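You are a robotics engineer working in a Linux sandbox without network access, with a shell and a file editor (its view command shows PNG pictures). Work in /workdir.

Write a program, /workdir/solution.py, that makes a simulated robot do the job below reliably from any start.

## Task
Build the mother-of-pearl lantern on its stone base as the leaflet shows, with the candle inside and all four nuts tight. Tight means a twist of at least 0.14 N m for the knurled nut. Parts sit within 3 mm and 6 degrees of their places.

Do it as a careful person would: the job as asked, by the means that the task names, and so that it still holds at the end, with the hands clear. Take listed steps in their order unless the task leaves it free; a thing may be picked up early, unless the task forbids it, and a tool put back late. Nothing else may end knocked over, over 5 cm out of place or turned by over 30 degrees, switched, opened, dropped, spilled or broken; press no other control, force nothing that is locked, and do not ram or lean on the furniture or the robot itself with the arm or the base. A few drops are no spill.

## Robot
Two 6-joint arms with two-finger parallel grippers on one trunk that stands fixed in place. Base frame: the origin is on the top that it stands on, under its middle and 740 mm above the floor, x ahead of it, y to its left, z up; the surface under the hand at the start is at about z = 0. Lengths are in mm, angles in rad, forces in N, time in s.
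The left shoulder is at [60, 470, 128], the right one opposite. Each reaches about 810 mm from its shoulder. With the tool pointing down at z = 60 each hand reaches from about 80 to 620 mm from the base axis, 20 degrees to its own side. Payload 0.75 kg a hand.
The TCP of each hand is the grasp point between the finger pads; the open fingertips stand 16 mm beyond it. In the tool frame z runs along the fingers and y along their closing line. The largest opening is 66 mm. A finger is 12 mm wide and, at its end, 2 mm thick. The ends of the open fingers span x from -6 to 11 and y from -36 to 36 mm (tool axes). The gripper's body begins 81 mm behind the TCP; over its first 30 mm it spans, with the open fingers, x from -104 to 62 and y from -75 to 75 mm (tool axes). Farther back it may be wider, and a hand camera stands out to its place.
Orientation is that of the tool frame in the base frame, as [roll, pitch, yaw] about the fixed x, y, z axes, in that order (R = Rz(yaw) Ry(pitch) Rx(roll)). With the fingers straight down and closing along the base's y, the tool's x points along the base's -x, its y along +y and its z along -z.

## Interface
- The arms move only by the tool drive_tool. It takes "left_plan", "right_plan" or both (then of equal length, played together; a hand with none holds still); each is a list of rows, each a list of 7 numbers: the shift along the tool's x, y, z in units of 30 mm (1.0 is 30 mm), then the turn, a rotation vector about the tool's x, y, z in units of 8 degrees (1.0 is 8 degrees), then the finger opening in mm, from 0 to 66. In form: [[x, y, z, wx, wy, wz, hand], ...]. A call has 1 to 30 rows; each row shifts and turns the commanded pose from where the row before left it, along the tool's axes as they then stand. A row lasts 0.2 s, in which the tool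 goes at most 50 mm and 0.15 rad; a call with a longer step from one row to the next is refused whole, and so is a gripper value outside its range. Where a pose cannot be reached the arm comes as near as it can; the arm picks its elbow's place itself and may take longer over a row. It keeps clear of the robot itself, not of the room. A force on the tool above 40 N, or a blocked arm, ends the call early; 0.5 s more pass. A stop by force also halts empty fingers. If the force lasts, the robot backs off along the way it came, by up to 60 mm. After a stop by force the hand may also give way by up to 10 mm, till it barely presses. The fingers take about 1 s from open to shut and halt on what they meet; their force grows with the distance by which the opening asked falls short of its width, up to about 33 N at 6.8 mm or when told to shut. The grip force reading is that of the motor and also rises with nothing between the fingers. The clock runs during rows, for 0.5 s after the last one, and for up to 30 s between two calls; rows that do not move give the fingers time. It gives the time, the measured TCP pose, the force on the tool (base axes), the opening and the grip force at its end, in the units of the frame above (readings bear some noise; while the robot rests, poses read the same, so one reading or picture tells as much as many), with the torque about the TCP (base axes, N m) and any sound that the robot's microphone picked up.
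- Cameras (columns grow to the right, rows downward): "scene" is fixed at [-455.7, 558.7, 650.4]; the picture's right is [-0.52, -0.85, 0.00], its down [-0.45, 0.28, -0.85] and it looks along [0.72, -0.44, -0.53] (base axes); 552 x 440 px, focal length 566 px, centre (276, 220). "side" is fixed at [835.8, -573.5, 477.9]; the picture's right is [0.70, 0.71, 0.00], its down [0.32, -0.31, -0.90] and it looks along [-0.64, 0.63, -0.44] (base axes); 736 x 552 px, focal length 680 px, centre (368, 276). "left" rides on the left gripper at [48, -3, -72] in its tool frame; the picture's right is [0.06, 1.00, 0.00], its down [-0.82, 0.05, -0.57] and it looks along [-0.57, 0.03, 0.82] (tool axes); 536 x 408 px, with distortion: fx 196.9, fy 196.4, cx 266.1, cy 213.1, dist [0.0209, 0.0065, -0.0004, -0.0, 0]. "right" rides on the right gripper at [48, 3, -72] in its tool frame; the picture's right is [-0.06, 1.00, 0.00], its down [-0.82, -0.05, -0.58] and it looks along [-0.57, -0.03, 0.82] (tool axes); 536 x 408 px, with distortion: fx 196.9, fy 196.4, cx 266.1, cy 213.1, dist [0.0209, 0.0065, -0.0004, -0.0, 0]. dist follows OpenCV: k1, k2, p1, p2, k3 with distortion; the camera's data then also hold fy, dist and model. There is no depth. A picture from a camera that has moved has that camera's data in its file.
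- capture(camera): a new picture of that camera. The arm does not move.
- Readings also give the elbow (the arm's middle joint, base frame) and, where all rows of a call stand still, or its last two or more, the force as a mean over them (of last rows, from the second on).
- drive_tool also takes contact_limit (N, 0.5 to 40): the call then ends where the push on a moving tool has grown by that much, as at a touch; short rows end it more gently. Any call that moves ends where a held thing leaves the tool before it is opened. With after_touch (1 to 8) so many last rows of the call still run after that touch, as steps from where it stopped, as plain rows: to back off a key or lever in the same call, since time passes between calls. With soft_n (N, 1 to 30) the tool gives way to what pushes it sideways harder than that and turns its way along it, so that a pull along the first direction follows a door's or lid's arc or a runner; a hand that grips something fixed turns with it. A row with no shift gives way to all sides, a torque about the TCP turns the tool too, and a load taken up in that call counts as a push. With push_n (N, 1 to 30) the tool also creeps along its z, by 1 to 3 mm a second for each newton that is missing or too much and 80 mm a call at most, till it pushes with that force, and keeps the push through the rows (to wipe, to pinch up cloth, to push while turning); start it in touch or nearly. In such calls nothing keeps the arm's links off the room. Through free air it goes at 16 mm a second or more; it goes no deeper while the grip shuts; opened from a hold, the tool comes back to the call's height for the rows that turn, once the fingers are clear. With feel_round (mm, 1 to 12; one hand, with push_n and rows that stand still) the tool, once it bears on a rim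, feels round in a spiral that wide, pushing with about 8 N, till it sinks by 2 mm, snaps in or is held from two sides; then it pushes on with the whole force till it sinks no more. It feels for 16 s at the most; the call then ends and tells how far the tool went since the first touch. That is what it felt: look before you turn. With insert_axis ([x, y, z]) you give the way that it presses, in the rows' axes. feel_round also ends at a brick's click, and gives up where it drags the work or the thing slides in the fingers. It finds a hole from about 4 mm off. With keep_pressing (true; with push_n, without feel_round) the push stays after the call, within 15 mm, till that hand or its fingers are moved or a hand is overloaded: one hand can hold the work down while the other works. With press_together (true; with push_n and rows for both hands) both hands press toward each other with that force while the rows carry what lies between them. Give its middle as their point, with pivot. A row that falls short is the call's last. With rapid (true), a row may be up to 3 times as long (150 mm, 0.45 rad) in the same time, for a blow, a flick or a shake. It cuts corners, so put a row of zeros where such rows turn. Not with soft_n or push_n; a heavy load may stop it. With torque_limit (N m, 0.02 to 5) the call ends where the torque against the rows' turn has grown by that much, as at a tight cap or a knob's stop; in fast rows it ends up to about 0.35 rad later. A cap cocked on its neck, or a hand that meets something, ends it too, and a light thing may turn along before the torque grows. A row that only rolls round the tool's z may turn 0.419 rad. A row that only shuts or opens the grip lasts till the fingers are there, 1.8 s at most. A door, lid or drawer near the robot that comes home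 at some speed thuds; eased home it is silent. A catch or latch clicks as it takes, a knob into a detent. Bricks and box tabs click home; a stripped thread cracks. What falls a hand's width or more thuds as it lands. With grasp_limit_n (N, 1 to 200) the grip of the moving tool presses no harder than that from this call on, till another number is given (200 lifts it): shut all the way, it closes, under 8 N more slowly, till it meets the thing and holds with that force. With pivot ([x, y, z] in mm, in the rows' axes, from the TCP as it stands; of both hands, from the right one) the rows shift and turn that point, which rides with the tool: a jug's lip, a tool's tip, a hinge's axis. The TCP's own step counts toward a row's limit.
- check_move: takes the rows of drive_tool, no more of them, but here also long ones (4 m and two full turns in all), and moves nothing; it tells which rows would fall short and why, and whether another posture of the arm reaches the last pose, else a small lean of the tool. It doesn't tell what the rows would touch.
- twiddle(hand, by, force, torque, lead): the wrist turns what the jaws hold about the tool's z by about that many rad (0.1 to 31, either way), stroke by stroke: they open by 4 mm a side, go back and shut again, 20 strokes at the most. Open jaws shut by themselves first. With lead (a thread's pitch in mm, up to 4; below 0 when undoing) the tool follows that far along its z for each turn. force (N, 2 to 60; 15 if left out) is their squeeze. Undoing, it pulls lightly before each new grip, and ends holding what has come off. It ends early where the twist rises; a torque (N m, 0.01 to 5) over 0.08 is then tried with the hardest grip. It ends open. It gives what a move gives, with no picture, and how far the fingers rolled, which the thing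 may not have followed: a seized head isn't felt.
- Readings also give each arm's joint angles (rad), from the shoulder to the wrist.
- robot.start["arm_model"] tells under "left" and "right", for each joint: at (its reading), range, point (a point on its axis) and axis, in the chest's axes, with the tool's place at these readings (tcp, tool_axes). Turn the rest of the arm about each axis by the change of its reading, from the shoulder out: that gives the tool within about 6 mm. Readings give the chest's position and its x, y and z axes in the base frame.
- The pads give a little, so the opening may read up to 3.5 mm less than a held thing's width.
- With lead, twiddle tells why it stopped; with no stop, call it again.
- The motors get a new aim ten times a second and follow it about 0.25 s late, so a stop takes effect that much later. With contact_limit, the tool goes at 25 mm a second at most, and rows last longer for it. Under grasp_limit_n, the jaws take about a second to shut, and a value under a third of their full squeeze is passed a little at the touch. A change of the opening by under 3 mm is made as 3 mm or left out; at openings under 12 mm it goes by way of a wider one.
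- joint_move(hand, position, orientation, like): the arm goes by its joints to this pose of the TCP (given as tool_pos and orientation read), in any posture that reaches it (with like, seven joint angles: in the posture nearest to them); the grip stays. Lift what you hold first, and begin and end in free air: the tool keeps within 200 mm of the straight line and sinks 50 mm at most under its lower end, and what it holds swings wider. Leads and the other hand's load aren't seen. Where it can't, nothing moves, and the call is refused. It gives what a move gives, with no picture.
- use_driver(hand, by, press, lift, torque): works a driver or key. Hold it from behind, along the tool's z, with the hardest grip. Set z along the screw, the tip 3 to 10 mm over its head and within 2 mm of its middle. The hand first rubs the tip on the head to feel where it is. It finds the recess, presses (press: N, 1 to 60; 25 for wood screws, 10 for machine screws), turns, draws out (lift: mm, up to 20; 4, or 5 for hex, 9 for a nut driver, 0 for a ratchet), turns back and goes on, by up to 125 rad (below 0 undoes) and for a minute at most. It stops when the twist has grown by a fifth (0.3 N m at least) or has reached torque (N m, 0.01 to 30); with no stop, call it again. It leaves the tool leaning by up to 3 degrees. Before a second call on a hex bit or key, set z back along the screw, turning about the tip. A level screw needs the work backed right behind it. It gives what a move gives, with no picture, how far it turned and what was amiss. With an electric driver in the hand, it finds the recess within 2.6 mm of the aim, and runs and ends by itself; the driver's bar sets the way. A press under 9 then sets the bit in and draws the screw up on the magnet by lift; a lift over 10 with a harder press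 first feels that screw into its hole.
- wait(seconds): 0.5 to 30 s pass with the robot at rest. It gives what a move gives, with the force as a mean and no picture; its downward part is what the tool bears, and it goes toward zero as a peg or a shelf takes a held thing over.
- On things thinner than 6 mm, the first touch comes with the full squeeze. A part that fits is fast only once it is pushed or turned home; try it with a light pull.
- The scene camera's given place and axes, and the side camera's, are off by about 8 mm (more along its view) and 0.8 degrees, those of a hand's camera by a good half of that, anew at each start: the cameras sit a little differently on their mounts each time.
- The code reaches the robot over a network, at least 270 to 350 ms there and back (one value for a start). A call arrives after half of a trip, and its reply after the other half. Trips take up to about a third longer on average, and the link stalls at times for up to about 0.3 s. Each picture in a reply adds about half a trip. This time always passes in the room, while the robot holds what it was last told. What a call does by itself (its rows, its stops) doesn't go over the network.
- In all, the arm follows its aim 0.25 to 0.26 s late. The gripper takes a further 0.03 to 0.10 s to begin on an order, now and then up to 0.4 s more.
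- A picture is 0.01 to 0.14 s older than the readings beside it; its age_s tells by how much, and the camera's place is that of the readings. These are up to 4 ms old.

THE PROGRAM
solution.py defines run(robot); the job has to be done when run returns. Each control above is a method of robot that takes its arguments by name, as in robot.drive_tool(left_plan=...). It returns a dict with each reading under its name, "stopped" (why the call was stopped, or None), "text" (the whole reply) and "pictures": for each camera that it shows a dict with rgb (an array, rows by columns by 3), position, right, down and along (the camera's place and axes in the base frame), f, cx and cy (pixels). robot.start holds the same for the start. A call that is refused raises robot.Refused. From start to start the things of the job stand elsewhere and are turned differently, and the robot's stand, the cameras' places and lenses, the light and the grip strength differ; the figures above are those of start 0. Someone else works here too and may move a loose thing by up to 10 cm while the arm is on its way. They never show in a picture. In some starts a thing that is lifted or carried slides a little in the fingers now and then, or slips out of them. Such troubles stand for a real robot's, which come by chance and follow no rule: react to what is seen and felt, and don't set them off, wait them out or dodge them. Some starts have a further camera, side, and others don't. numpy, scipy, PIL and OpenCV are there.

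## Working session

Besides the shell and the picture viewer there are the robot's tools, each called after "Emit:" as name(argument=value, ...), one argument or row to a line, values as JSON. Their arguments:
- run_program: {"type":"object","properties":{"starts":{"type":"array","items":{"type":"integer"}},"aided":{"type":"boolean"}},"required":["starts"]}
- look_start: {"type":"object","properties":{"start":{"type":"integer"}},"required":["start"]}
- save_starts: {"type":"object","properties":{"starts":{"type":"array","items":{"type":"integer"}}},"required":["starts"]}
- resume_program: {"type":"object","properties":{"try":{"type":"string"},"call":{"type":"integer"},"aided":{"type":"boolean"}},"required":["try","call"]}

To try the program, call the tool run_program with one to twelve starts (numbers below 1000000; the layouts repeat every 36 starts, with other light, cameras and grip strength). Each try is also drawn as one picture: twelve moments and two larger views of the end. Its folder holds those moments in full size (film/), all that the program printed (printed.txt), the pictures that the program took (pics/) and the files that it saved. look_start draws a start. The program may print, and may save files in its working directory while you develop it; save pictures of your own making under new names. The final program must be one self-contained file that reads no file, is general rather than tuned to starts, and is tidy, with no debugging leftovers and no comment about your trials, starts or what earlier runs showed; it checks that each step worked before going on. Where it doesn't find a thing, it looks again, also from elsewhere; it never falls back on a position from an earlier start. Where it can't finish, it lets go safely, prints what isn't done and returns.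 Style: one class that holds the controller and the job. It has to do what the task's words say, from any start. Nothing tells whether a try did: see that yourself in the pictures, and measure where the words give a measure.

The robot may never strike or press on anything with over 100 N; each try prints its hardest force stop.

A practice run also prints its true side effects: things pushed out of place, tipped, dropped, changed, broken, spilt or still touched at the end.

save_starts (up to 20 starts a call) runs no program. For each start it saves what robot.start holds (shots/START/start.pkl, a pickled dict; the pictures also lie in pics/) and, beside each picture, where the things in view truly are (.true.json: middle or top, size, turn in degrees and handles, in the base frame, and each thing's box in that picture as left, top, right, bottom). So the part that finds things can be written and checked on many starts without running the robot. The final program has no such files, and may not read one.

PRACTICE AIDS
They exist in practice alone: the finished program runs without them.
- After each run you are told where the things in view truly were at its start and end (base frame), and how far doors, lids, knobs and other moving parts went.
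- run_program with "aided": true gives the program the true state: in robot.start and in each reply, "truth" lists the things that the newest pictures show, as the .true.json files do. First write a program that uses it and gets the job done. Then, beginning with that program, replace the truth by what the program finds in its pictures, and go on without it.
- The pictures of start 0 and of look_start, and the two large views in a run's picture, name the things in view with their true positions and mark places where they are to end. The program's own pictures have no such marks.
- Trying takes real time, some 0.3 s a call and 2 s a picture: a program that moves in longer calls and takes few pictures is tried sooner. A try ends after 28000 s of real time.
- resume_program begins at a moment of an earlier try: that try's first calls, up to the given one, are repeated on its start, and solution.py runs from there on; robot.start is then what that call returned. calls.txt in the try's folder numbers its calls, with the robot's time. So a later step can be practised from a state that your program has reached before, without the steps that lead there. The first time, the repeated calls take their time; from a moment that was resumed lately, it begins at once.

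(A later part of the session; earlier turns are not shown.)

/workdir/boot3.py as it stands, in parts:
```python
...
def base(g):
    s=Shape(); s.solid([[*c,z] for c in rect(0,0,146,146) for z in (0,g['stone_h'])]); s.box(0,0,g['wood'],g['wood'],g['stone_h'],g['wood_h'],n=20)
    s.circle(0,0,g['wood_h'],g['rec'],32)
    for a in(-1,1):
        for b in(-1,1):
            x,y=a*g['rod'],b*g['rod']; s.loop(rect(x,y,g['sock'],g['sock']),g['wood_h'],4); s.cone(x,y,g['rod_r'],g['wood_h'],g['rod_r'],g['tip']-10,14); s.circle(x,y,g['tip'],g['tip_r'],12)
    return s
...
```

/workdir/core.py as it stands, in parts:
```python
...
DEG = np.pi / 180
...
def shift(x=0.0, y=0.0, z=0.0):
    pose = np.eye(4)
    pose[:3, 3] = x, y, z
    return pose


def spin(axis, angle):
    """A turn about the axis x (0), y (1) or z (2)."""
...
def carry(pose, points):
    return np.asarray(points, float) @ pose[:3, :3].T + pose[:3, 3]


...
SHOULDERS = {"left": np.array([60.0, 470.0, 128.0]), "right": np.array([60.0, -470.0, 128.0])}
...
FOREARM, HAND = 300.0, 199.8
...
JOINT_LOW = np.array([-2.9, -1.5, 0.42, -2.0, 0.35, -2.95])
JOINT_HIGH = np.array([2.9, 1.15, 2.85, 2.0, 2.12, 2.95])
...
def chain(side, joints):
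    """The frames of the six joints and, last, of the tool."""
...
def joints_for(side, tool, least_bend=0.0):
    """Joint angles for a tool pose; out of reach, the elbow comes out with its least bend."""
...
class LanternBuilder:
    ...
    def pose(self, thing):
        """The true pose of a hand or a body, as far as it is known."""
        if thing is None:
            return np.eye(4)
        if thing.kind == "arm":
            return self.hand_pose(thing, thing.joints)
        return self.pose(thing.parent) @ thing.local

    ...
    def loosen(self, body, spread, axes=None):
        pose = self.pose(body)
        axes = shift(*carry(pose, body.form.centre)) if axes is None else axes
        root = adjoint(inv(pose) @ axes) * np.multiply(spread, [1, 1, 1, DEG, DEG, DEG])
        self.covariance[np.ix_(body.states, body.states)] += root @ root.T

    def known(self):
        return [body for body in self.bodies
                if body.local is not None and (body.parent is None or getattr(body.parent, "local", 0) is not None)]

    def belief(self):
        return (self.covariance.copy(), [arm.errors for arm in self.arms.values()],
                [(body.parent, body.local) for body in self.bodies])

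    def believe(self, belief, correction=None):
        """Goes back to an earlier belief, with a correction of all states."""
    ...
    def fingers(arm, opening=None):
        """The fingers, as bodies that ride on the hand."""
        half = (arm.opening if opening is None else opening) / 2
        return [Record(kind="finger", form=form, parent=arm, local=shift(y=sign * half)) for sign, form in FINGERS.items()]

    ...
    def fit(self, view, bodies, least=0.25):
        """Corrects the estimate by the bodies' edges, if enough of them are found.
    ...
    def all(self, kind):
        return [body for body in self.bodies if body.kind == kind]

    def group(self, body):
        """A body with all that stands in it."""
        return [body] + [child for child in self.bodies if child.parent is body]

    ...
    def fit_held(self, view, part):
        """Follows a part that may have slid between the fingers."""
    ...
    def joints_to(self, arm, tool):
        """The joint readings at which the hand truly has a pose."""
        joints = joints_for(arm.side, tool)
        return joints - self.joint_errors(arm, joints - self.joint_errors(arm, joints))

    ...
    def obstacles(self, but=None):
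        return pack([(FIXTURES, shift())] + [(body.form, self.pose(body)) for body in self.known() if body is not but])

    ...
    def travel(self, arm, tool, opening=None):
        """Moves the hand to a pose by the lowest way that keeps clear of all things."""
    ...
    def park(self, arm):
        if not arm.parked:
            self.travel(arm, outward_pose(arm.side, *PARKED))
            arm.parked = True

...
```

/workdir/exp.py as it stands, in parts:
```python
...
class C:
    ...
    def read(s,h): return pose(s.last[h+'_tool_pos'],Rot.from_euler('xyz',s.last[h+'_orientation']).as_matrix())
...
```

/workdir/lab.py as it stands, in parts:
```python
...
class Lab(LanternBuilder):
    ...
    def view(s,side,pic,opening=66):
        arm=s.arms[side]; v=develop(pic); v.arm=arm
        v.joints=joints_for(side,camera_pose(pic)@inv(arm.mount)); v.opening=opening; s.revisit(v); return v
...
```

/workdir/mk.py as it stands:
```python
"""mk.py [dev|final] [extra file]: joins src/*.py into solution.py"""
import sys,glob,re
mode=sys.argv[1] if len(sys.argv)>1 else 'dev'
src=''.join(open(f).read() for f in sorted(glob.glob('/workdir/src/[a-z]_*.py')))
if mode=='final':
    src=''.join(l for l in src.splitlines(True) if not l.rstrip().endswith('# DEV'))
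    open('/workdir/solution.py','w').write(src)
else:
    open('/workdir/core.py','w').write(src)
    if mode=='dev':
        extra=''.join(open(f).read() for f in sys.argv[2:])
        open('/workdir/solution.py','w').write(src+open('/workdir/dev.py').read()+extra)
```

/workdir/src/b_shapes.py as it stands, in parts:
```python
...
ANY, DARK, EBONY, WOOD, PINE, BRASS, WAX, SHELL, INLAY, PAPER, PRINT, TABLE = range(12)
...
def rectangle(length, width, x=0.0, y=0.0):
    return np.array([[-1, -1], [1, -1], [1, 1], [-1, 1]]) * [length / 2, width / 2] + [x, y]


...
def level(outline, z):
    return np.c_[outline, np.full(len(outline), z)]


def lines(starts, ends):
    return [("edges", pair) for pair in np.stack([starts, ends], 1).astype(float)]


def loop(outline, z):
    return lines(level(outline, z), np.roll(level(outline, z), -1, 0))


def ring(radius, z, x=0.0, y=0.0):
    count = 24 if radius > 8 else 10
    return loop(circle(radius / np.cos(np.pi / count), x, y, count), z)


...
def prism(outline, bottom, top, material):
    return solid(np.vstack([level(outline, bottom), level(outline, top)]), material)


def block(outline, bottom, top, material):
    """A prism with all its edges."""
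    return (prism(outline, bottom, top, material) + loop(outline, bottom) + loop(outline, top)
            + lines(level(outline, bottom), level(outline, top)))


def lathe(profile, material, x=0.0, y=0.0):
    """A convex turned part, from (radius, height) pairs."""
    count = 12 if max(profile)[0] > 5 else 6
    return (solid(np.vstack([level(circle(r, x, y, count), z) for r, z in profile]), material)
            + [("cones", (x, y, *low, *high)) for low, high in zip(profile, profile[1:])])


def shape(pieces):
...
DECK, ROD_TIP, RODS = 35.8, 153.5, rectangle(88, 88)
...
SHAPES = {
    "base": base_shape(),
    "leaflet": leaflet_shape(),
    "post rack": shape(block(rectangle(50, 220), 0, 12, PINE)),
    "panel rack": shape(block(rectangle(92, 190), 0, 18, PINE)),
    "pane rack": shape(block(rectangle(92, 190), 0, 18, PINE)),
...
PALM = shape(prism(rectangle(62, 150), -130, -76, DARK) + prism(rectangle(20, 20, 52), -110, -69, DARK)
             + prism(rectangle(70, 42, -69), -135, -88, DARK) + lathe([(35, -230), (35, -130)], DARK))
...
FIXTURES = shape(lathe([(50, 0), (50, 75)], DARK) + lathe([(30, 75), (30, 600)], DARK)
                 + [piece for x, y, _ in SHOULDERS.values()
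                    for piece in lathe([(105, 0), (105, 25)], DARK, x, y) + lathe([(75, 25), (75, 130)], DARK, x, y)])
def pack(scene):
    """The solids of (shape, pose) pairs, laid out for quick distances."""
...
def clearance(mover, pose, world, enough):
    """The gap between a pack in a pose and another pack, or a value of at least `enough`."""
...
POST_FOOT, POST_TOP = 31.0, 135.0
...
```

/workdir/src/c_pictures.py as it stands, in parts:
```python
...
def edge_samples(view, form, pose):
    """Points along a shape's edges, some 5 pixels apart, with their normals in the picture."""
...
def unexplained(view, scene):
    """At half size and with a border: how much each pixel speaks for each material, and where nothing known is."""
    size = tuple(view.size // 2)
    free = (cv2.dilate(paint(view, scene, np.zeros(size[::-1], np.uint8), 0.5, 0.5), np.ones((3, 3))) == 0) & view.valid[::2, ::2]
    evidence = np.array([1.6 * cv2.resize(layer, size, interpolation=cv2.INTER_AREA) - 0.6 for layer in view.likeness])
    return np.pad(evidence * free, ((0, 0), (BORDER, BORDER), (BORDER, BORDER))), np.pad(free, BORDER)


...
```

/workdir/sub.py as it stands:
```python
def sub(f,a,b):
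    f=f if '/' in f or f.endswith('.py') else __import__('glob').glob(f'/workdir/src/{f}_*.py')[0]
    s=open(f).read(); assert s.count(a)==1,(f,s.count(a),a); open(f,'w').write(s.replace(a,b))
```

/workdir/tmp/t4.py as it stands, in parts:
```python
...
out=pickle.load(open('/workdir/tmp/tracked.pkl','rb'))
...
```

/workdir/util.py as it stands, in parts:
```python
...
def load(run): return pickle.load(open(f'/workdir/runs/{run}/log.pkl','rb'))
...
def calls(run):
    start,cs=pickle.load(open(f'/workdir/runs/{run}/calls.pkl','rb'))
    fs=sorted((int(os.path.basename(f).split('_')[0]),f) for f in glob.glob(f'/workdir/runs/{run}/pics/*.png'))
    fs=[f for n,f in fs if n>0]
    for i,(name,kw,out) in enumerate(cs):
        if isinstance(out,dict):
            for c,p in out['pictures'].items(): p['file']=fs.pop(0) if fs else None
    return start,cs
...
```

View /workdir/tmp/a.jpg

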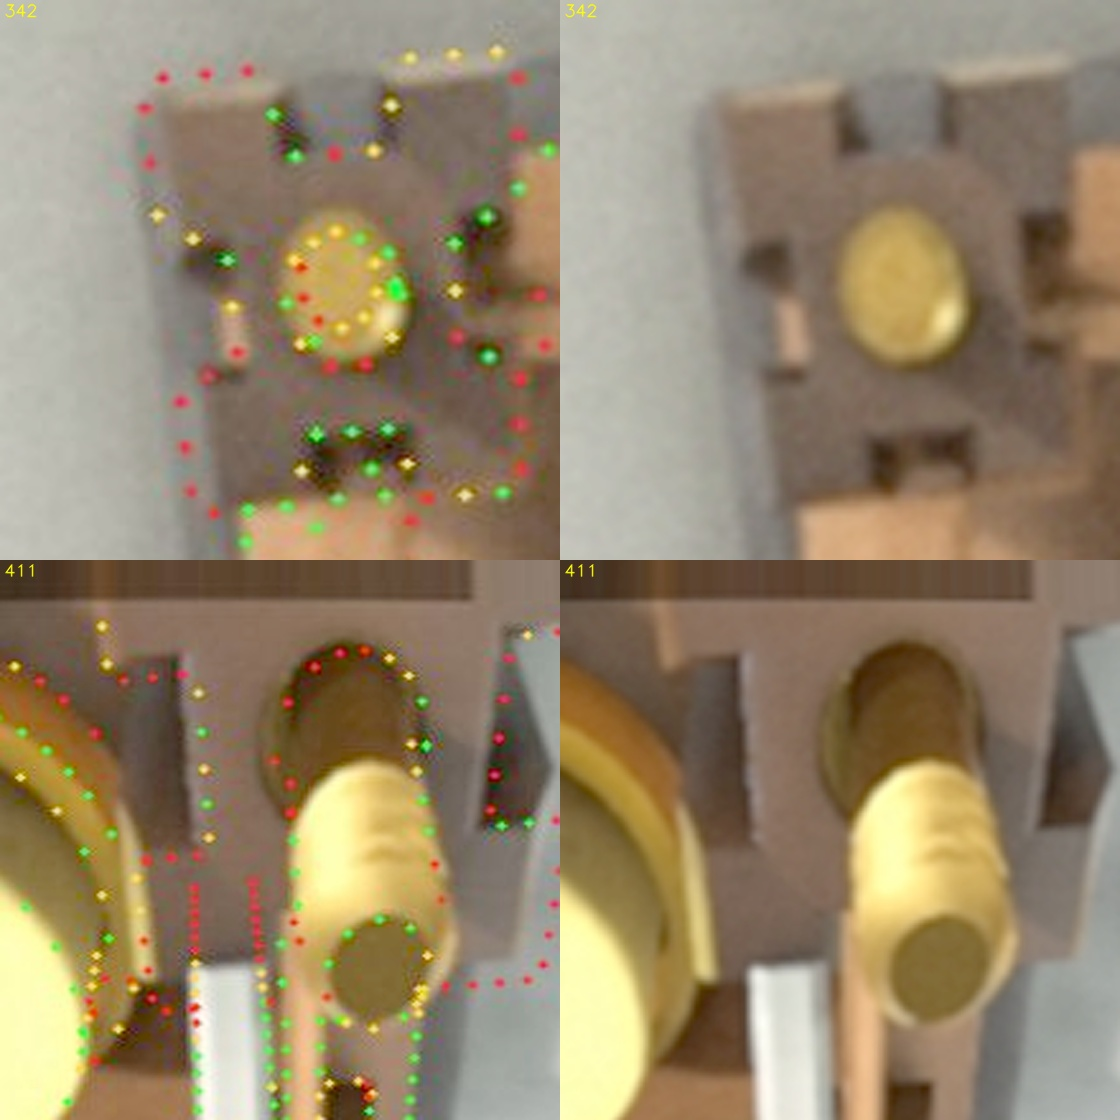

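```bash
cd /workdir && cat >> lab.py <<'E'
def picture(cs,n):
    side,p=list(cs[n-1][2]['pictures'].items())[0]; p=dict(p); p['rgb']=cv2.imread(p['file'])[:,:,::-1].copy(); return side,p
def restore(run,n):
    """the builder as of the last checkpoint before call n"""
    f=[f for f in sorted(glob.glob(f'/workdir/runs/{run}/ck*.pkl')) if int(f[-8:-4])<n][-1]
    L=Lab.__new__(Lab); L.__dict__.update(pickle.load(open(f,'rb'))); L.robot=Record(n0=n,calls=[])
    for b in L.bodies: b.form=SHAPES[b.kind]
    return L
E
cat > tmp/fitpost.py <<'E'
import sys; sys.path.insert(0,'/workdir')
from lab import *
import re
items=[]
for run in ('013_start0','013_start1','013_start2','013_start7'):
    st,cs=calls(run); txt=open(f'runs/{run}/printed.txt').read()
    for m in list(re.finditer(r'(\d+) LEAVE panel .* seat \d',txt))[:3]:
        n0=int(m.group(1)); n=[i+1 for i,c in enumerate(cs) if c[0]=='capture' and i+1>n0][1]
        L=restore(run,n); side,p=picture(cs,n); v=L.view(side,p,3); items.append((L,v,L.belief()))
print([ [round(b.local[2,3],1) for b in L.all('post')] for L,v,_ in items])
def post(h,g,d,hole,w=11):
    side = level([[h,-h],[h,-g],[d,-g],[d,g],[h,g]],0)
    grooved = np.vstack([carry(spin(2,k*np.pi/2),side)[:,:2] for k in range(4)])
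    sq=rectangle(2*w,2*w)
    return shape(prism(rectangle(2*h,2*h),0,104,EBONY)+loop(grooved,104)+(ring(hole,104) if hole else [])+lines(level(sq,0),level(sq,104)))
def score(**k):
    f=post(**k); out=[]
    for L,v,bel in items:
        L.believe(bel)
        for b in L.all('post'):
            b.form=f; b.local=b.local.copy(); b.local[2,3]=31; L.covariance[b.states[2],:]=0; L.covariance[:,b.states[2]]=0
        L.fit(v,L.fingers(v.arm)); L.fit(v,L.group(L.base)); 
        out.append([np.mean([b.share for b in L.all('post') if b.share is not None]),L.base.share])
    return np.mean(out,0).round(3)
np.set_printoptions(precision=3)
best=dict(h=11,g=3.5,d=7,hole=3.6,w=11)
for key,vals in (('h',(11,10.7,10.4,10.1,9.8)),('g',(3.8,3.5,3.2,2.9)),('d',(6.4,6.7,7,7.3)),('hole',(3.6,3.9,4.2,0)),('w',(11,10.7,10.4,10.1))):
    r=[(score(**{**best,key:x}),x) for x in vals]; print(key,[(x,s) for s,x in r],flush=True)
    best[key]=max(r,key=lambda t:t[0][0])[1]
print(best)
E
python mk.py core; time python tmp/fitpost.py
```

```text
[[np.float64(31.3), np.float64(30.1), np.float64(31.6), np.float64(31.1)], [np.float64(31.2), np.float64(31.5), np.float64(31.4), np.float64(31.0)], [np.float64(31.2), np.float64(31.5), np.float64(31.4), np.float64(31.0)], [np.float64(30.6), np.float64(31.1), np.float64(30.7), np.float64(30.1)], [np.float64(30.5), np.float64(31.1), np.float64(30.6), np.float64(30.4)], [np.float64(30.5), np.float64(31.0), np.float64(30.7), np.float64(30.7)], [np.float64(30.9), np.float64(30.7), np.float64(31.1), np.float64(30.2)], [np.float64(30.8), np.float64(30.6), np.float64(30.9), np.float64(30.3)], [np.float64(30.5), np.float64(30.4), np.float64(30.8), np.float64(30.9)], [np.float64(30.4), np.float64(30.3), np.float64(31.0), np.float64(31.3)], [np.float64(31.1), np.float64(30.1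), np.float64(31.0), np.float64(31.1)], [np.float64(31.0), np.float64(30.1), np.float64(31.1), np.float64(31.0)]]
h [(11, array([0.408, 0.429])), (10.7, array([0.439, 0.425])), (10.4, array([0.461, 0.426])), (10.1, array([0.468, 0.428])), (9.8, array([0.466, 0.425]))]
g [(3.8, array([0.472, 0.428])), (3.5, array([0.468, 0.428])), (3.2, array([0.459, 0.429])), (2.9, array([0.448, 0.427]))]
d [(6.4, array([0.441, 0.428])), (6.7, array([0.458, 0.429])), (7, array([0.472, 0.428])), (7.3, array([0.466, 0.426]))]
hole [(3.6, array([0.472, 0.428])), (3.9, array([0.466, 0.426])), (4.2, array([0.46 , 0.426])), (0, array([0.486, 0.425]))]
w [(11, array([0.486, 0.425])), (10.7, array([0.468, 0.429])), (10.4, array([0.4  , 0.433])), (10.1, array([0.336, 0.438]))]
{'h': 10.1, 'g': 3.8, 'd': 7, 'hole': 0, 'w': 11}
real	0m11.049s
user	0m10.508s
sys	0m0.450s
```

```bash
cd /workdir && cat > tmp/fric.py <<'E'
import sys; sys.path.insert(0,'/workdir')
from lab import *
np.set_printoptions(precision=1)
runs=sys.argv[1:]
R=[]
for run in runs:
    for m in pickle.load(open(f'runs/{run}/moves.pkl','rb')):
        if m['learn']: m['run']=run; R.append(m)
print(len(R))
for j in range(6):
    print('joint',j)
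    for lo,hi in ((1,3),(3,6),(6,10),(10,20),(20,60),(60,200),(200,5000)):
        s=[m for m in R if lo<=abs(m['path'][-1][j]-m['start'][j])*1e3<hi and np.sign(m['path'][-1][j]-m['start'][j])==m['way'][j]]
        if len(s)<5: continue
        e=np.array([(m['end'][j]-m['path'][-1][j])*m['way'][j]*1e3 for m in s]); mv=np.array([(m['end'][j]-m['start'][j])*m['way'][j]*1e3 for m in s])
        lag=np.array([(m['aim'][j]-m['end'][j])*m['way'][j]*1e3 for m in s])
        print('  want %4d-%4d n %3d  overshoot mean %5.1f sd %4.1f  stuck %3.0f%%  lag(moved) %5.1f sd %4.1f lag(stuck) %5.1f'%(lo,hi,len(s),e.mean(),e.std(),100*(mv<1.5).mean(),lag[mv>=1.5].mean(),lag[mv>=1.5].std(),lag[mv<1.5].mean() if (mv<1.5).any() else np.nan))
for lo,hi in ((0,3),(3,8),(8,25),(25,60),(60,1000)):
    s=[m for m in R if lo<=norm(chain(m['side'],m['start'])[6][:3,3]-chain(m['side'],m['path'][-1])[6][:3,3])<hi]
    e=np.array([(chain(m['side'],m['end'])[6]-chain(m['side'],m['path'][-1])[6])[:3,3] for m in s])
    print(lo,hi,len(s),'rms',np.sqrt((e**2).mean(0)),'xy 50/90%',np.percentile(norm(e[:,:2],axis=1),[50,90]))
E
python tmp/fric.py 012_start0 012_start7 013_start0 013_start1 013_start2 013_start7 2>/dev/null
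```

```text
921
joint 0
  want    1-   3 n 149  overshoot mean  -0.3 sd  2.2  stuck  52%  lag(moved)   1.2 sd  1.7 lag(stuck)   3.4
  want    3-   6 n 111  overshoot mean  -1.3 sd  2.4  stuck  34%  lag(moved)   2.2 sd  2.2 lag(stuck)   5.2
  want    6-  10 n  31  overshoot mean  -3.2 sd  3.5  stuck  26%  lag(moved)   3.7 sd  3.4 lag(stuck)  13.3
  want   10-  20 n  12  overshoot mean  -2.6 sd  2.5  stuck   0%  lag(moved)   4.9 sd  3.1 lag(stuck)   nan
  want   20-  60 n  10  overshoot mean  -2.0 sd  3.3  stuck   0%  lag(moved)   3.9 sd  3.8 lag(stuck)   nan
  want   60- 200 n  26  overshoot mean  -0.6 sd  2.2  stuck   0%  lag(moved)   2.7 sd  2.2 lag(stuck)   nan
  want  200-5000 n 327  overshoot mean  -0.7 sd  3.6  stuck   0%  lag(moved)   2.9 sd  3.8 lag(stuck)   nan
joint 1
  want    1-   3 n  56  overshoot mean  -0.1 sd  3.8  stuck  52%  lag(moved)  18.7 sd 25.6 lag(stuck)  26.4
  want    3-   6 n  54  overshoot mean   0.5 sd  4.1  stuck  19%  lag(moved)  13.8 sd 25.5 lag(stuck)  14.3
  want    6-  10 n  51  overshoot mean  -2.7 sd  4.3  stuck  25%  lag(moved)  17.5 sd 24.1 lag(stuck)  35.6
  want   10-  20 n  74  overshoot mean  -2.0 sd  5.3  stuck   5%  lag(moved)  22.1 sd 27.6 lag(stuck)  13.7
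  want   20-  60 n 178  overshoot mean  -1.0 sd  5.9  stuck   0%  lag(moved)  19.3 sd 25.5 lag(stuck)   nan
  want   60- 200 n 179  overshoot mean  -0.6 sd  4.3  stuck   0%  lag(moved)  14.0 sd 20.2 lag(stuck)   nan
  want  200-5000 n 222  overshoot mean  -0.7 sd  4.8  stuck   0%  lag(moved)  11.1 sd 17.1 lag(stuck)   nan
joint 2
  want    1-   3 n  35  overshoot mean   1.8 sd  4.2  stuck  31%  lag(moved)   1.3 sd  7.8 lag(stuck)   7.1
  want    3-   6 n  30  overshoot mean   1.2 sd  4.2  stuck  13%  lag(moved)   4.0 sd  8.6 lag(stuck)  14.0
  want    6-  10 n  30  overshoot mean  -1.4 sd  5.5  stuck  27%  lag(moved)   5.9 sd  8.2 lag(stuck)  13.6
  want   10-  20 n  35  overshoot mean   0.8 sd  6.5  stuck   0%  lag(moved)   4.3 sd  8.7 lag(stuck)   nan
  want   20-  60 n 197  overshoot mean  -1.0 sd  6.6  stuck   0%  lag(moved)   9.4 sd 10.5 lag(stuck)   nan
  want   60- 200 n 251  overshoot mean  -0.1 sd  6.1  stuck   0%  lag(moved)   7.5 sd  8.5 lag(stuck)   nan
  want  200-5000 n 247  overshoot mean  -0.7 sd  7.3  stuck   0%  lag(moved)   7.7 sd  9.4 lag(stuck)   nan
joint 3
  want    1-   3 n 196  overshoot mean  -0.2 sd  2.4  stuck  52%  lag(moved)   0.6 sd  2.2 lag(stuck)   2.6
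  want    3-   6 n 161  overshoot mean  -1.0 sd  3.0  stuck  28%  lag(moved)   1.4 sd  2.6 lag(stuck)   5.1
  want    6-  10 n  65  overshoot mean  -1.8 sd  3.9  stuck  18%  lag(moved)   2.6 sd  3.8 lag(stuck)   7.5
  want   10-  20 n  82  overshoot mean  -1.6 sd  4.1  stuck   0%  lag(moved)   3.0 sd  4.7 lag(stuck)   nan
  want   20-  60 n  91  overshoot mean  -1.4 sd  4.6  stuck   0%  lag(moved)   2.7 sd  4.9 lag(stuck)   nan
  want   60- 200 n  57  overshoot mean  -1.3 sd  4.0  stuck   0%  lag(moved)   2.2 sd  4.5 lag(stuck)   nan
  want  200-5000 n  49  overshoot mean  -3.5 sd  3.1  stuck   0%  lag(moved)   4.2 sd  3.5 lag(stuck)   nan
joint 4
  want    1-   3 n  25  overshoot mean   1.1 sd  3.2  stuck  32%  lag(moved)   0.3 sd  4.1 lag(stuck)   4.5
  want    3-   6 n  38  overshoot mean  -1.2 sd  3.4  stuck  32%  lag(moved)   3.7 sd  4.7 lag(stuck)   4.3
  want    6-  10 n  37  overshoot mean  -0.0 sd  5.5  stuck  16%  lag(moved)   1.3 sd  6.0 lag(stuck)  14.6
  want   10-  20 n  66  overshoot mean   1.4 sd  4.8  stuck   0%  lag(moved)   2.8 sd  6.2 lag(stuck)   nan
  want   20-  60 n 140  overshoot mean  -0.7 sd  5.3  stuck   0%  lag(moved)   5.1 sd  6.6 lag(stuck)   nan
  want   60- 200 n 297  overshoot mean  -0.5 sd  4.7  stuck   0%  lag(moved)   4.2 sd  5.6 lag(stuck)   nan
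  want  200-5000 n 214  overshoot mean  -1.1 sd  4.9  stuck   0%  lag(moved)   5.0 sd  5.7 lag(stuck)   nan
joint 5
  want    1-   3 n 106  overshoot mean  -0.1 sd  3.2  stuck  42%  lag(moved)   0.5 sd  3.0 lag(stuck)   4.6
  want    3-   6 n 101  overshoot mean  -1.2 sd  3.4  stuck  36%  lag(moved)   1.9 sd  2.8 lag(stuck)   5.5
  want    6-  10 n  73  overshoot mean  -1.3 sd  3.5  stuck  10%  lag(moved)   4.0 sd  3.7 lag(stuck)   7.4
  want   10-  20 n  74  overshoot mean  -0.8 sd  4.1  stuck   0%  lag(moved)   3.8 sd  5.2 lag(stuck)   nan
  want   20-  60 n  89  overshoot mean  -1.3 sd  4.1  stuck   0%  lag(moved)   3.7 sd  4.6 lag(stuck)   nan
  want   60- 200 n  69  overshoot mean  -0.7 sd  5.7  stuck   0%  lag(moved)   3.0 sd  5.5 lag(stuck)   nan
  want  200-5000 n 260  overshoot mean  -1.3 sd  4.3  stuck   0%  lag(moved)   3.7 sd  4.2 lag(stuck)   nan
0 3 102 rms [1.1 1.  1.5] xy 50/90% [1.1 1.9]
3 8 93 rms [1.6 1.7 2.8] xy 50/90% [1.4 4. ]
8 25 52 rms [1.1 1.4 3.7] xy 50/90% [1.2 2.4]
25 60 244 rms [0.9 0.9 1.5] xy 50/90% [1.1 1.9]
60 1000 430 rms [1.1 1.1 2.2] xy 50/90% [1.3 2.4]
```

```bash
cd /workdir && python - <<'E'
from sub import sub
sub('b','''    side = level([[11, -11], [11, -3.5], [7, -3.5], [7, 3.5], [11, 3.5]], 0)
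    grooved = np.vstack([carry(spin(2, k * np.pi / 2), side)[:, :2] for k in range(4)])
    square = rectangle(22, 22)
    return shape(prism(square, 0, 104, EBONY) + loop(grooved, 104) + ring(3.6, 104)
                 + [edge for k, edge in enumerate(loop(grooved, 0)) if k % 5 in (0, 4)]
                 + lines(level(square, 0), level(square, 104)))''','''    side = level([[10.2, -10.2], [10.2, -3.7], [7, -3.7], [7, 3.7], [10.2, 3.7]], 0)
    grooved = np.vstack([carry(spin(2, k * np.pi / 2), side)[:, :2] for k in range(4)])
    square = rectangle(22, 22)
    return shape(prism(rectangle(21.6, 21.6), 0, 104, EBONY) + loop(grooved, 104) + ring(3.6, 104)
                 + [edge for k, edge in enumerate(loop(grooved * 1.06, 0)) if k % 5 in (0, 4)]
                 + lines(level(square, 0), level(square, 104)))''')
sub('b','''ring(2, ROD_TIP, x, y)
                   + lathe([(2.9, DECK), (2.9, ROD_TIP - 2), (2, ROD_TIP)], BRASS, x, y))''','''ring(1.8, ROD_TIP, x, y)
                   + lathe([(2.9, DECK), (2.9, ROD_TIP - 1.4), (1.8, ROD_TIP)], BRASS, x, y))''')
sub('b','''def shape(pieces):
''','''def shape(pieces, bevel=0.0):
    """A solid model; a bevel leaves it open by so much where the edges of its faces across y show."""
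''')
sub('b','''cones=parts["cones"], solids=parts["solids"],
''','''cones=parts["cones"], solids=parts["solids"], bevel=bevel,
''')
sub('b','''shape(block(rectangle(72, 4), 0, 40, INLAY))''','''shape(block(rectangle(72, 3.8), 0, 40, INLAY), 0.3)''')
sub('b','''shape(block(rectangle(71.4, 3.1), 0, 58, SHELL))''','''shape(block(rectangle(71.6, 3.4), 0, 58, SHELL), 0.4)''')
sub('d','''        samples = [edge_samples(view, form, pose) for form, pose in self.scene(view, bodies)]
''','''        samples = [edge_samples(view, form, pose) for form, pose in self.scene(view, bodies)]
''')
sub('c','''    """Points along a shape's edges, some 5 pixels apart, with their normals in the picture."""''','''    """Points along a shape's edges, some 5 pixels apart: their places, normals, weights and play by a bevel."""''')
sub('c','''    return points[keep], places[keep], normals[keep], np.minimum(length[keep] / 5, 1)''','''    plays = form.bevel * np.outer(np.sign((points - pose[:3, 3]) @ pose[:3, 1]), pose[:3, 1])
    return points[keep], places[keep], normals[keep], np.minimum(length[keep] / 5, 1), plays[keep]''')
sub('d','''        points, places, normals, weights = (np.concatenate(column) for column in zip(*samples))''','''        points, places, normals, weights, plays = (np.concatenate(column) for column in zip(*samples))''')
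sub('d','''self.scene(view, self.known() + self.fingers(view.arm)))
        depth, sides''','''self.scene(view, self.in_sight(view)))
        depth, sides''')
sub('d','''        gain = np.einsum("ni,nik->nk", np.c_[pull, np.cross(points, pull)], roots[owner])
''','''        gain = np.c_[np.einsum("ni,nik->nk", np.c_[pull, np.cross(points, pull)], roots[owner]), (pull * plays[seen]).sum(1)]
''')
sub('d','''    def scene(self, view, bodies):''','''    def other(self, arm):
        return next(other for other in self.arms.values() if other is not arm)

    def limb(self, arm):
        """An arm from its elbow on, as bodies."""
        forearm = Record(kind="forearm", form=FOREARM_SHAPE, parent=None, local=chain(arm.side, arm.joints)[3])
        return [forearm, Record(kind="palm", form=PALM, parent=arm, local=shift())] + self.fingers(arm)

    def in_sight(self, view):
        return self.known() + self.limb(self.other(view.arm)) + self.fingers(view.arm)

    def scene(self, view, bodies):''')
sub('d','''        guess = np.zeros(len(sizes))
''','''        guess = np.zeros(len(sizes) + 1)
''')
sub('d','''            edges.offsets += (edges.gain @ guess)[:, None]''','''            edges.offsets += (edges.gain[:, :-1] @ guess[:-1])[:, None]''')
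sub('d','''            self.believe(before, spill @ guess)''','''            self.believe(before, spill @ guess[:-1])''')
sub('d','''(np.eye(len(guess)) - inv(match.certainty))''','''(np.eye(len(sizes)) - inv(match.certainty)[:-1, :-1])''')
sub('b','''
# What each rack holds''','''FOREARM_SHAPE = shape(lathe([(42, -FOREARM - 30), (42, 35)], DARK))

# What each rack holds''')
sub('e','''unexplained(view, self.scene(view, self.known() + self.fingers(view.arm)))''','''unexplained(view, self.scene(view, self.in_sight(view)))''')
sub('e','''        if arm.held:
            self.fit_held(view, arm.held)
        for body in self.known():
            if body.parent is None:
                self.loosen(body, [0.1, 0.1, 0, 0, 0, 0.03])
                self.fit(view, self.group(body))
''','''        if arm.held and arm.held.kind in PLATES:
            self.fit(view, [arm.held])
        elif arm.held:
            self.fit_held(view, arm.held)
        for body in self.known():
            if body.parent is None:
                self.loosen(body, [0.1, 0.1, 0, 0, 0, 0.03])
                self.fit(view, self.group(body))
        if self.other(arm).held:
            self.fit_held(view, self.other(arm).held)
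''')
sub('b','''POST_FOOT, POST_TOP = 31.0, 135.0
''','''POST_FOOT, POST_TOP = 31.0, 135.0
PLATES = ("panel", "pane")
''')
sub('f','''    def obstacles(self, but=None):
        return pack([(FIXTURES, shift())] + [(body.form, self.pose(body)) for body in self.known() if body is not but])
''','''    def obstacles(self, but=None, arm=None):
        bodies = self.known() + (self.limb(arm) if arm else [])
        return pack([(FIXTURES, shift())] + [(body.form, self.pose(body)) for body in bodies if body is not but])
''')
sub('f','''self.obstacles(arm.held), self.joints_to(arm, tool)''','''self.obstacles(arm.held, self.other(arm)), self.joints_to(arm, tool)''')
sub('f','''        for other in self.arms.values():
            if other is not arm:
                self.park(other)
        arm.parked = False
''','''        self.park(self.other(arm))
        arm.parked = False

    def watch(self, arm, depth):
        """Brings the free hand's camera to face the plate that an arm is about to lower by some depth."""
        helper, plate = self.other(arm), self.pose(arm.held)
        sweep = [(body.form, shift(z=-z) @ self.pose(body)) for body in self.limb(arm) for z in (0, depth)]
        worlds, hand, options = (pack(sweep), self.obstacles()), self.hand(helper, 66), []
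        homeward = np.arctan2(*(plate[:2, 3] - SHOULDERS[helper.side][:2])[::-1])
        for aside, dip, distance, roll in itertools.product(range(-45, 46, 15), (15, 30, 45), (170, 210, 250, 290), range(0, 360, 30)):
            sight = shift(*plate[:3, 3]) @ spin(2, homeward + aside * DEG) @ spin(1, (90 + dip) * DEG)
            tool = sight @ spin(2, roll * DEG) @ shift(z=-distance) @ spin(1, 18 * DEG) @ shift(*-helper.mount[:3, 3])
            joints = joints_for(helper.side, tool)
            if np.minimum(joints - JOINT_LOW, JOINT_HIGH - joints).min() > 0.15:
                facing = abs(sight[:3, 2] @ plate[:3, 1])
                options.append((distance / max(facing, 0.05) + 25 * norm(joints[3:] - helper.joints[3:]), tool))
        for _, tool in sorted(options, key=lambda option: option[0]):
            if carry(tool, hand.corners)[:, 2].min() > 30 and all(
                    clearance(hand, tool, world, room) >= room for world, room in zip(worlds, (45, 25))):
                helper.parked = False
                return self.travel(helper, tool, 66)
''')
E
cat > tmp/tw.py <<'E'
import sys; sys.path.insert(0,'/workdir')
from lab import *
import re
for run in ('013_start0','013_start1','013_start2','013_start7'):
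    st,cs=calls(run); txt=open(f'runs/{run}/printed.txt').read()
    for m in list(re.finditer(r'(\d+) LEAVE (pane.*)',txt))[:7]:
        n0=int(m.group(1)); n=[i+1 for i,c in enumerate(cs) if c[0]=='capture' and i+1>n0][0]
        L=restore(run,n); side,p=picture(cs,n); v=L.view(side,p,3)
        def tr(h,tool,o):
            plate=L.pose(v.arm.held); cam=tool@h.mount; d=plate[:3,3]-cam[:3,3]
            print(m.group(2)[:52],'| d %.0f facing %.2f dip %.0f'%(norm(d),abs(d@plate[:3,1])/norm(d),-np.degrees(np.arcsin(d[2]/norm(d)))),joints_for(h.side,tool),tool[:3,3].round(),'%.1fs'%(time.time()-t))
        L.travel=tr; t=time.time(); L.watch(v.arm,110)
E
python mk.py core && python tmp/tw.py
```

```text
panel 4 left tilt -0 [288.  -0.  36.] seat 1 q [-1.1 | d 250 facing 0.91 dip 15 [ 1.86  0.09  2.27 -1.73  1.28 -1.77] [140. -71. 189.] 0.1s
panel 3 left tilt -7 [332.  44.  36.] seat 0 q [-0.9 | d 250 facing 0.96 dip 15 [ 0.44  0.33  1.79  1.4   1.38 -0.44] [ 362. -116.  187.] 0.1s
panel 2 left tilt 11 [376.  -1.  36.] seat 3 q [-0.9 | d 250 facing 0.95 dip 15 [ 1.66  0.35  2.04 -1.77  1.4  -1.23] [216. -39. 172.] 0.1s
panel 1 left tilt 23 [120.  40.   0.] seat None q [- | d 290 facing 0.76 dip 15 [ 2.28  0.61  1.66 -1.14  1.67  0.69] [-50. -63.  95.] 0.1s
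panel 1 right tilt -0 [332. -45.  36.] seat 2 q [0.9 | d 250 facing 0.97 dip 15 [-0.44  0.33  1.79 -1.39  1.38  0.44] [362. 116. 188.] 0.1s
pane 1 right tilt 14 [288.  -1.  76.] seat 1 q [ 1.0 | d 250 facing 0.91 dip 15 [-1.87  0.13  2.29  1.74  1.29  1.72] [136.  72. 175.] 0.1s
pane 2 right tilt 12 [332. -45.  76.] seat 2 q [ 1.0 | d 250 facing 0.97 dip 15 [-0.44  0.32  1.8  -1.39  1.38  0.44] [361. 117. 188.] 0.1s
panel 3 left tilt 23 [180.  20.   0.] seat None q [- | d 250 facing 0.83 dip 15 [ 2.03  0.17  2.35 -1.62  1.02 -2.69] [ 56. -79.  92.] 0.1s
panel 3 right tilt -5 [ 287. -100.   36.] seat 1 q [ | d 250 facing 0.68 dip 30 [-1.54 -0.05  2.12  1.72  0.55  2.1 ] [177.   9. 219.] 0.1s
panel 1 right tilt 25 [140.  60.   0.] seat None q [ | d 210 facing 0.80 dip 15 [-2.16  0.07  2.59  1.63  1.08  2.52] [ 53. 145.  78.] 0.1s
panel 1 right tilt -6 [ 375. -100.   36.] seat 3 q [ | d 250 facing 0.83 dip 30 [-1.45  0.52  0.91  0.67  1.41 -1.18] [247. -62. 250.] 0.1s
panel 4 left tilt -0 [100.  60.   0.] seat None q [- | d 290 facing 0.74 dip 15 [ 2.3   0.63  1.61 -1.16  1.67  0.66] [-67. -54.  98.] 0.1s
panel 4 right tilt -6 [ 330. -144.   36.] seat 2 q [ | d 250 facing 0.96 dip 15 [-0.65  0.48  1.38 -1.23  1.24  0.62] [371.  12. 198.] 0.1s
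panel 2 left tilt -0 [100.  60.   0.] seat None q [- | d 290 facing 0.73 dip 15 [ 2.3   0.64  1.61 -1.16  1.67  0.66] [-67. -53.  97.] 0.1s
panel 4 left tilt -7 [283.  -7.  36.] seat 0 q [-1.1 | d 250 facing 0.96 dip 15 [ 0.36  0.18  2.02  1.35  1.46 -0.54] [ 319. -167.  187.] 0.1s
panel 3 left tilt -6 [238. -50.  36.] seat 1 q [-1.2 | d 250 facing 0.90 dip 15 [ 2.09  0.3   2.19 -1.5   1.69 -0.66] [  83. -110.  170.] 0.1s
panel 1 left tilt 26 [140. -40.   0.] seat None q [- | d 210 facing 0.80 dip 15 [ 2.09  0.13  2.24 -1.19  1.12  2.25] [  46. -108.   95.] 0.1s
panel 1 right tilt -6 [281. -95.  36.] seat 2 q [0.9 | d 250 facing 0.96 dip 15 [-0.58  0.38  1.7  -1.4   1.36  0.4 ] [329.  62. 187.] 0.1s
panel 2 left tilt 24 [140. -20.   0.] seat None q [- | d 210 facing 0.79 dip 15 [ 2.07  0.13  2.48 -1.7   1.02 -2.58] [  54. -106.   81.] 0.1s
panel 2 left tilt 24 [140. -20.   0.] seat None q [- | d 210 facing 0.79 dip 15 [ 2.07  0.14  2.48 -1.71  1.02 -2.57] [  53. -104.   78.] 0.1s
panel 2 right tilt -6 [326. -51.  36.] seat 3 q [ 1. | d 250 facing 0.92 dip 15 [-1.68  0.12  2.1   1.69  1.    2.44] [178.  22. 188.] 0.1s
panel 4 left tilt 25 [  60. -140.    0.] seat None q | d 210 facing 0.62 dip 30 [ 2.55  0.25  2.24 -0.98  1.56  0.36] [ -35. -207.   96.] 0.1s
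panel 4 right tilt -5 [ 286. -100.   36.] seat 1 q [ | d 250 facing 0.68 dip 30 [-1.54 -0.05  2.12  1.71  0.54  2.11] [179.   8. 220.] 0.1s
panel 3 left tilt 0 [180. -80.   0.] seat None q [-1 | d 250 facing 0.85 dip 15 [ 2.18  0.33  2.04 -1.    1.54  1.31] [  31. -138.   96.] 0.1s
panel 3 right tilt -6 [ 330. -144.   36.] seat 2 q [ | d 250 facing 0.96 dip 15 [-0.65  0.47  1.4  -1.23  1.24  0.62] [369.  14. 200.] 0.1s
panel 2 left tilt -0 [180. -80.   0.] seat None q [- | d 250 facing 0.85 dip 15 [ 2.2   0.47  1.99 -1.05  1.66  0.89] [  28. -134.   87.] 0.1s
panel 2 right tilt -5 [ 375. -101.   36.] seat 3 q [ | d 250 facing 0.83 dip 30 [-1.45  0.51  0.93  0.67  1.41 -1.18] [247. -60. 252.] 0.1s
```

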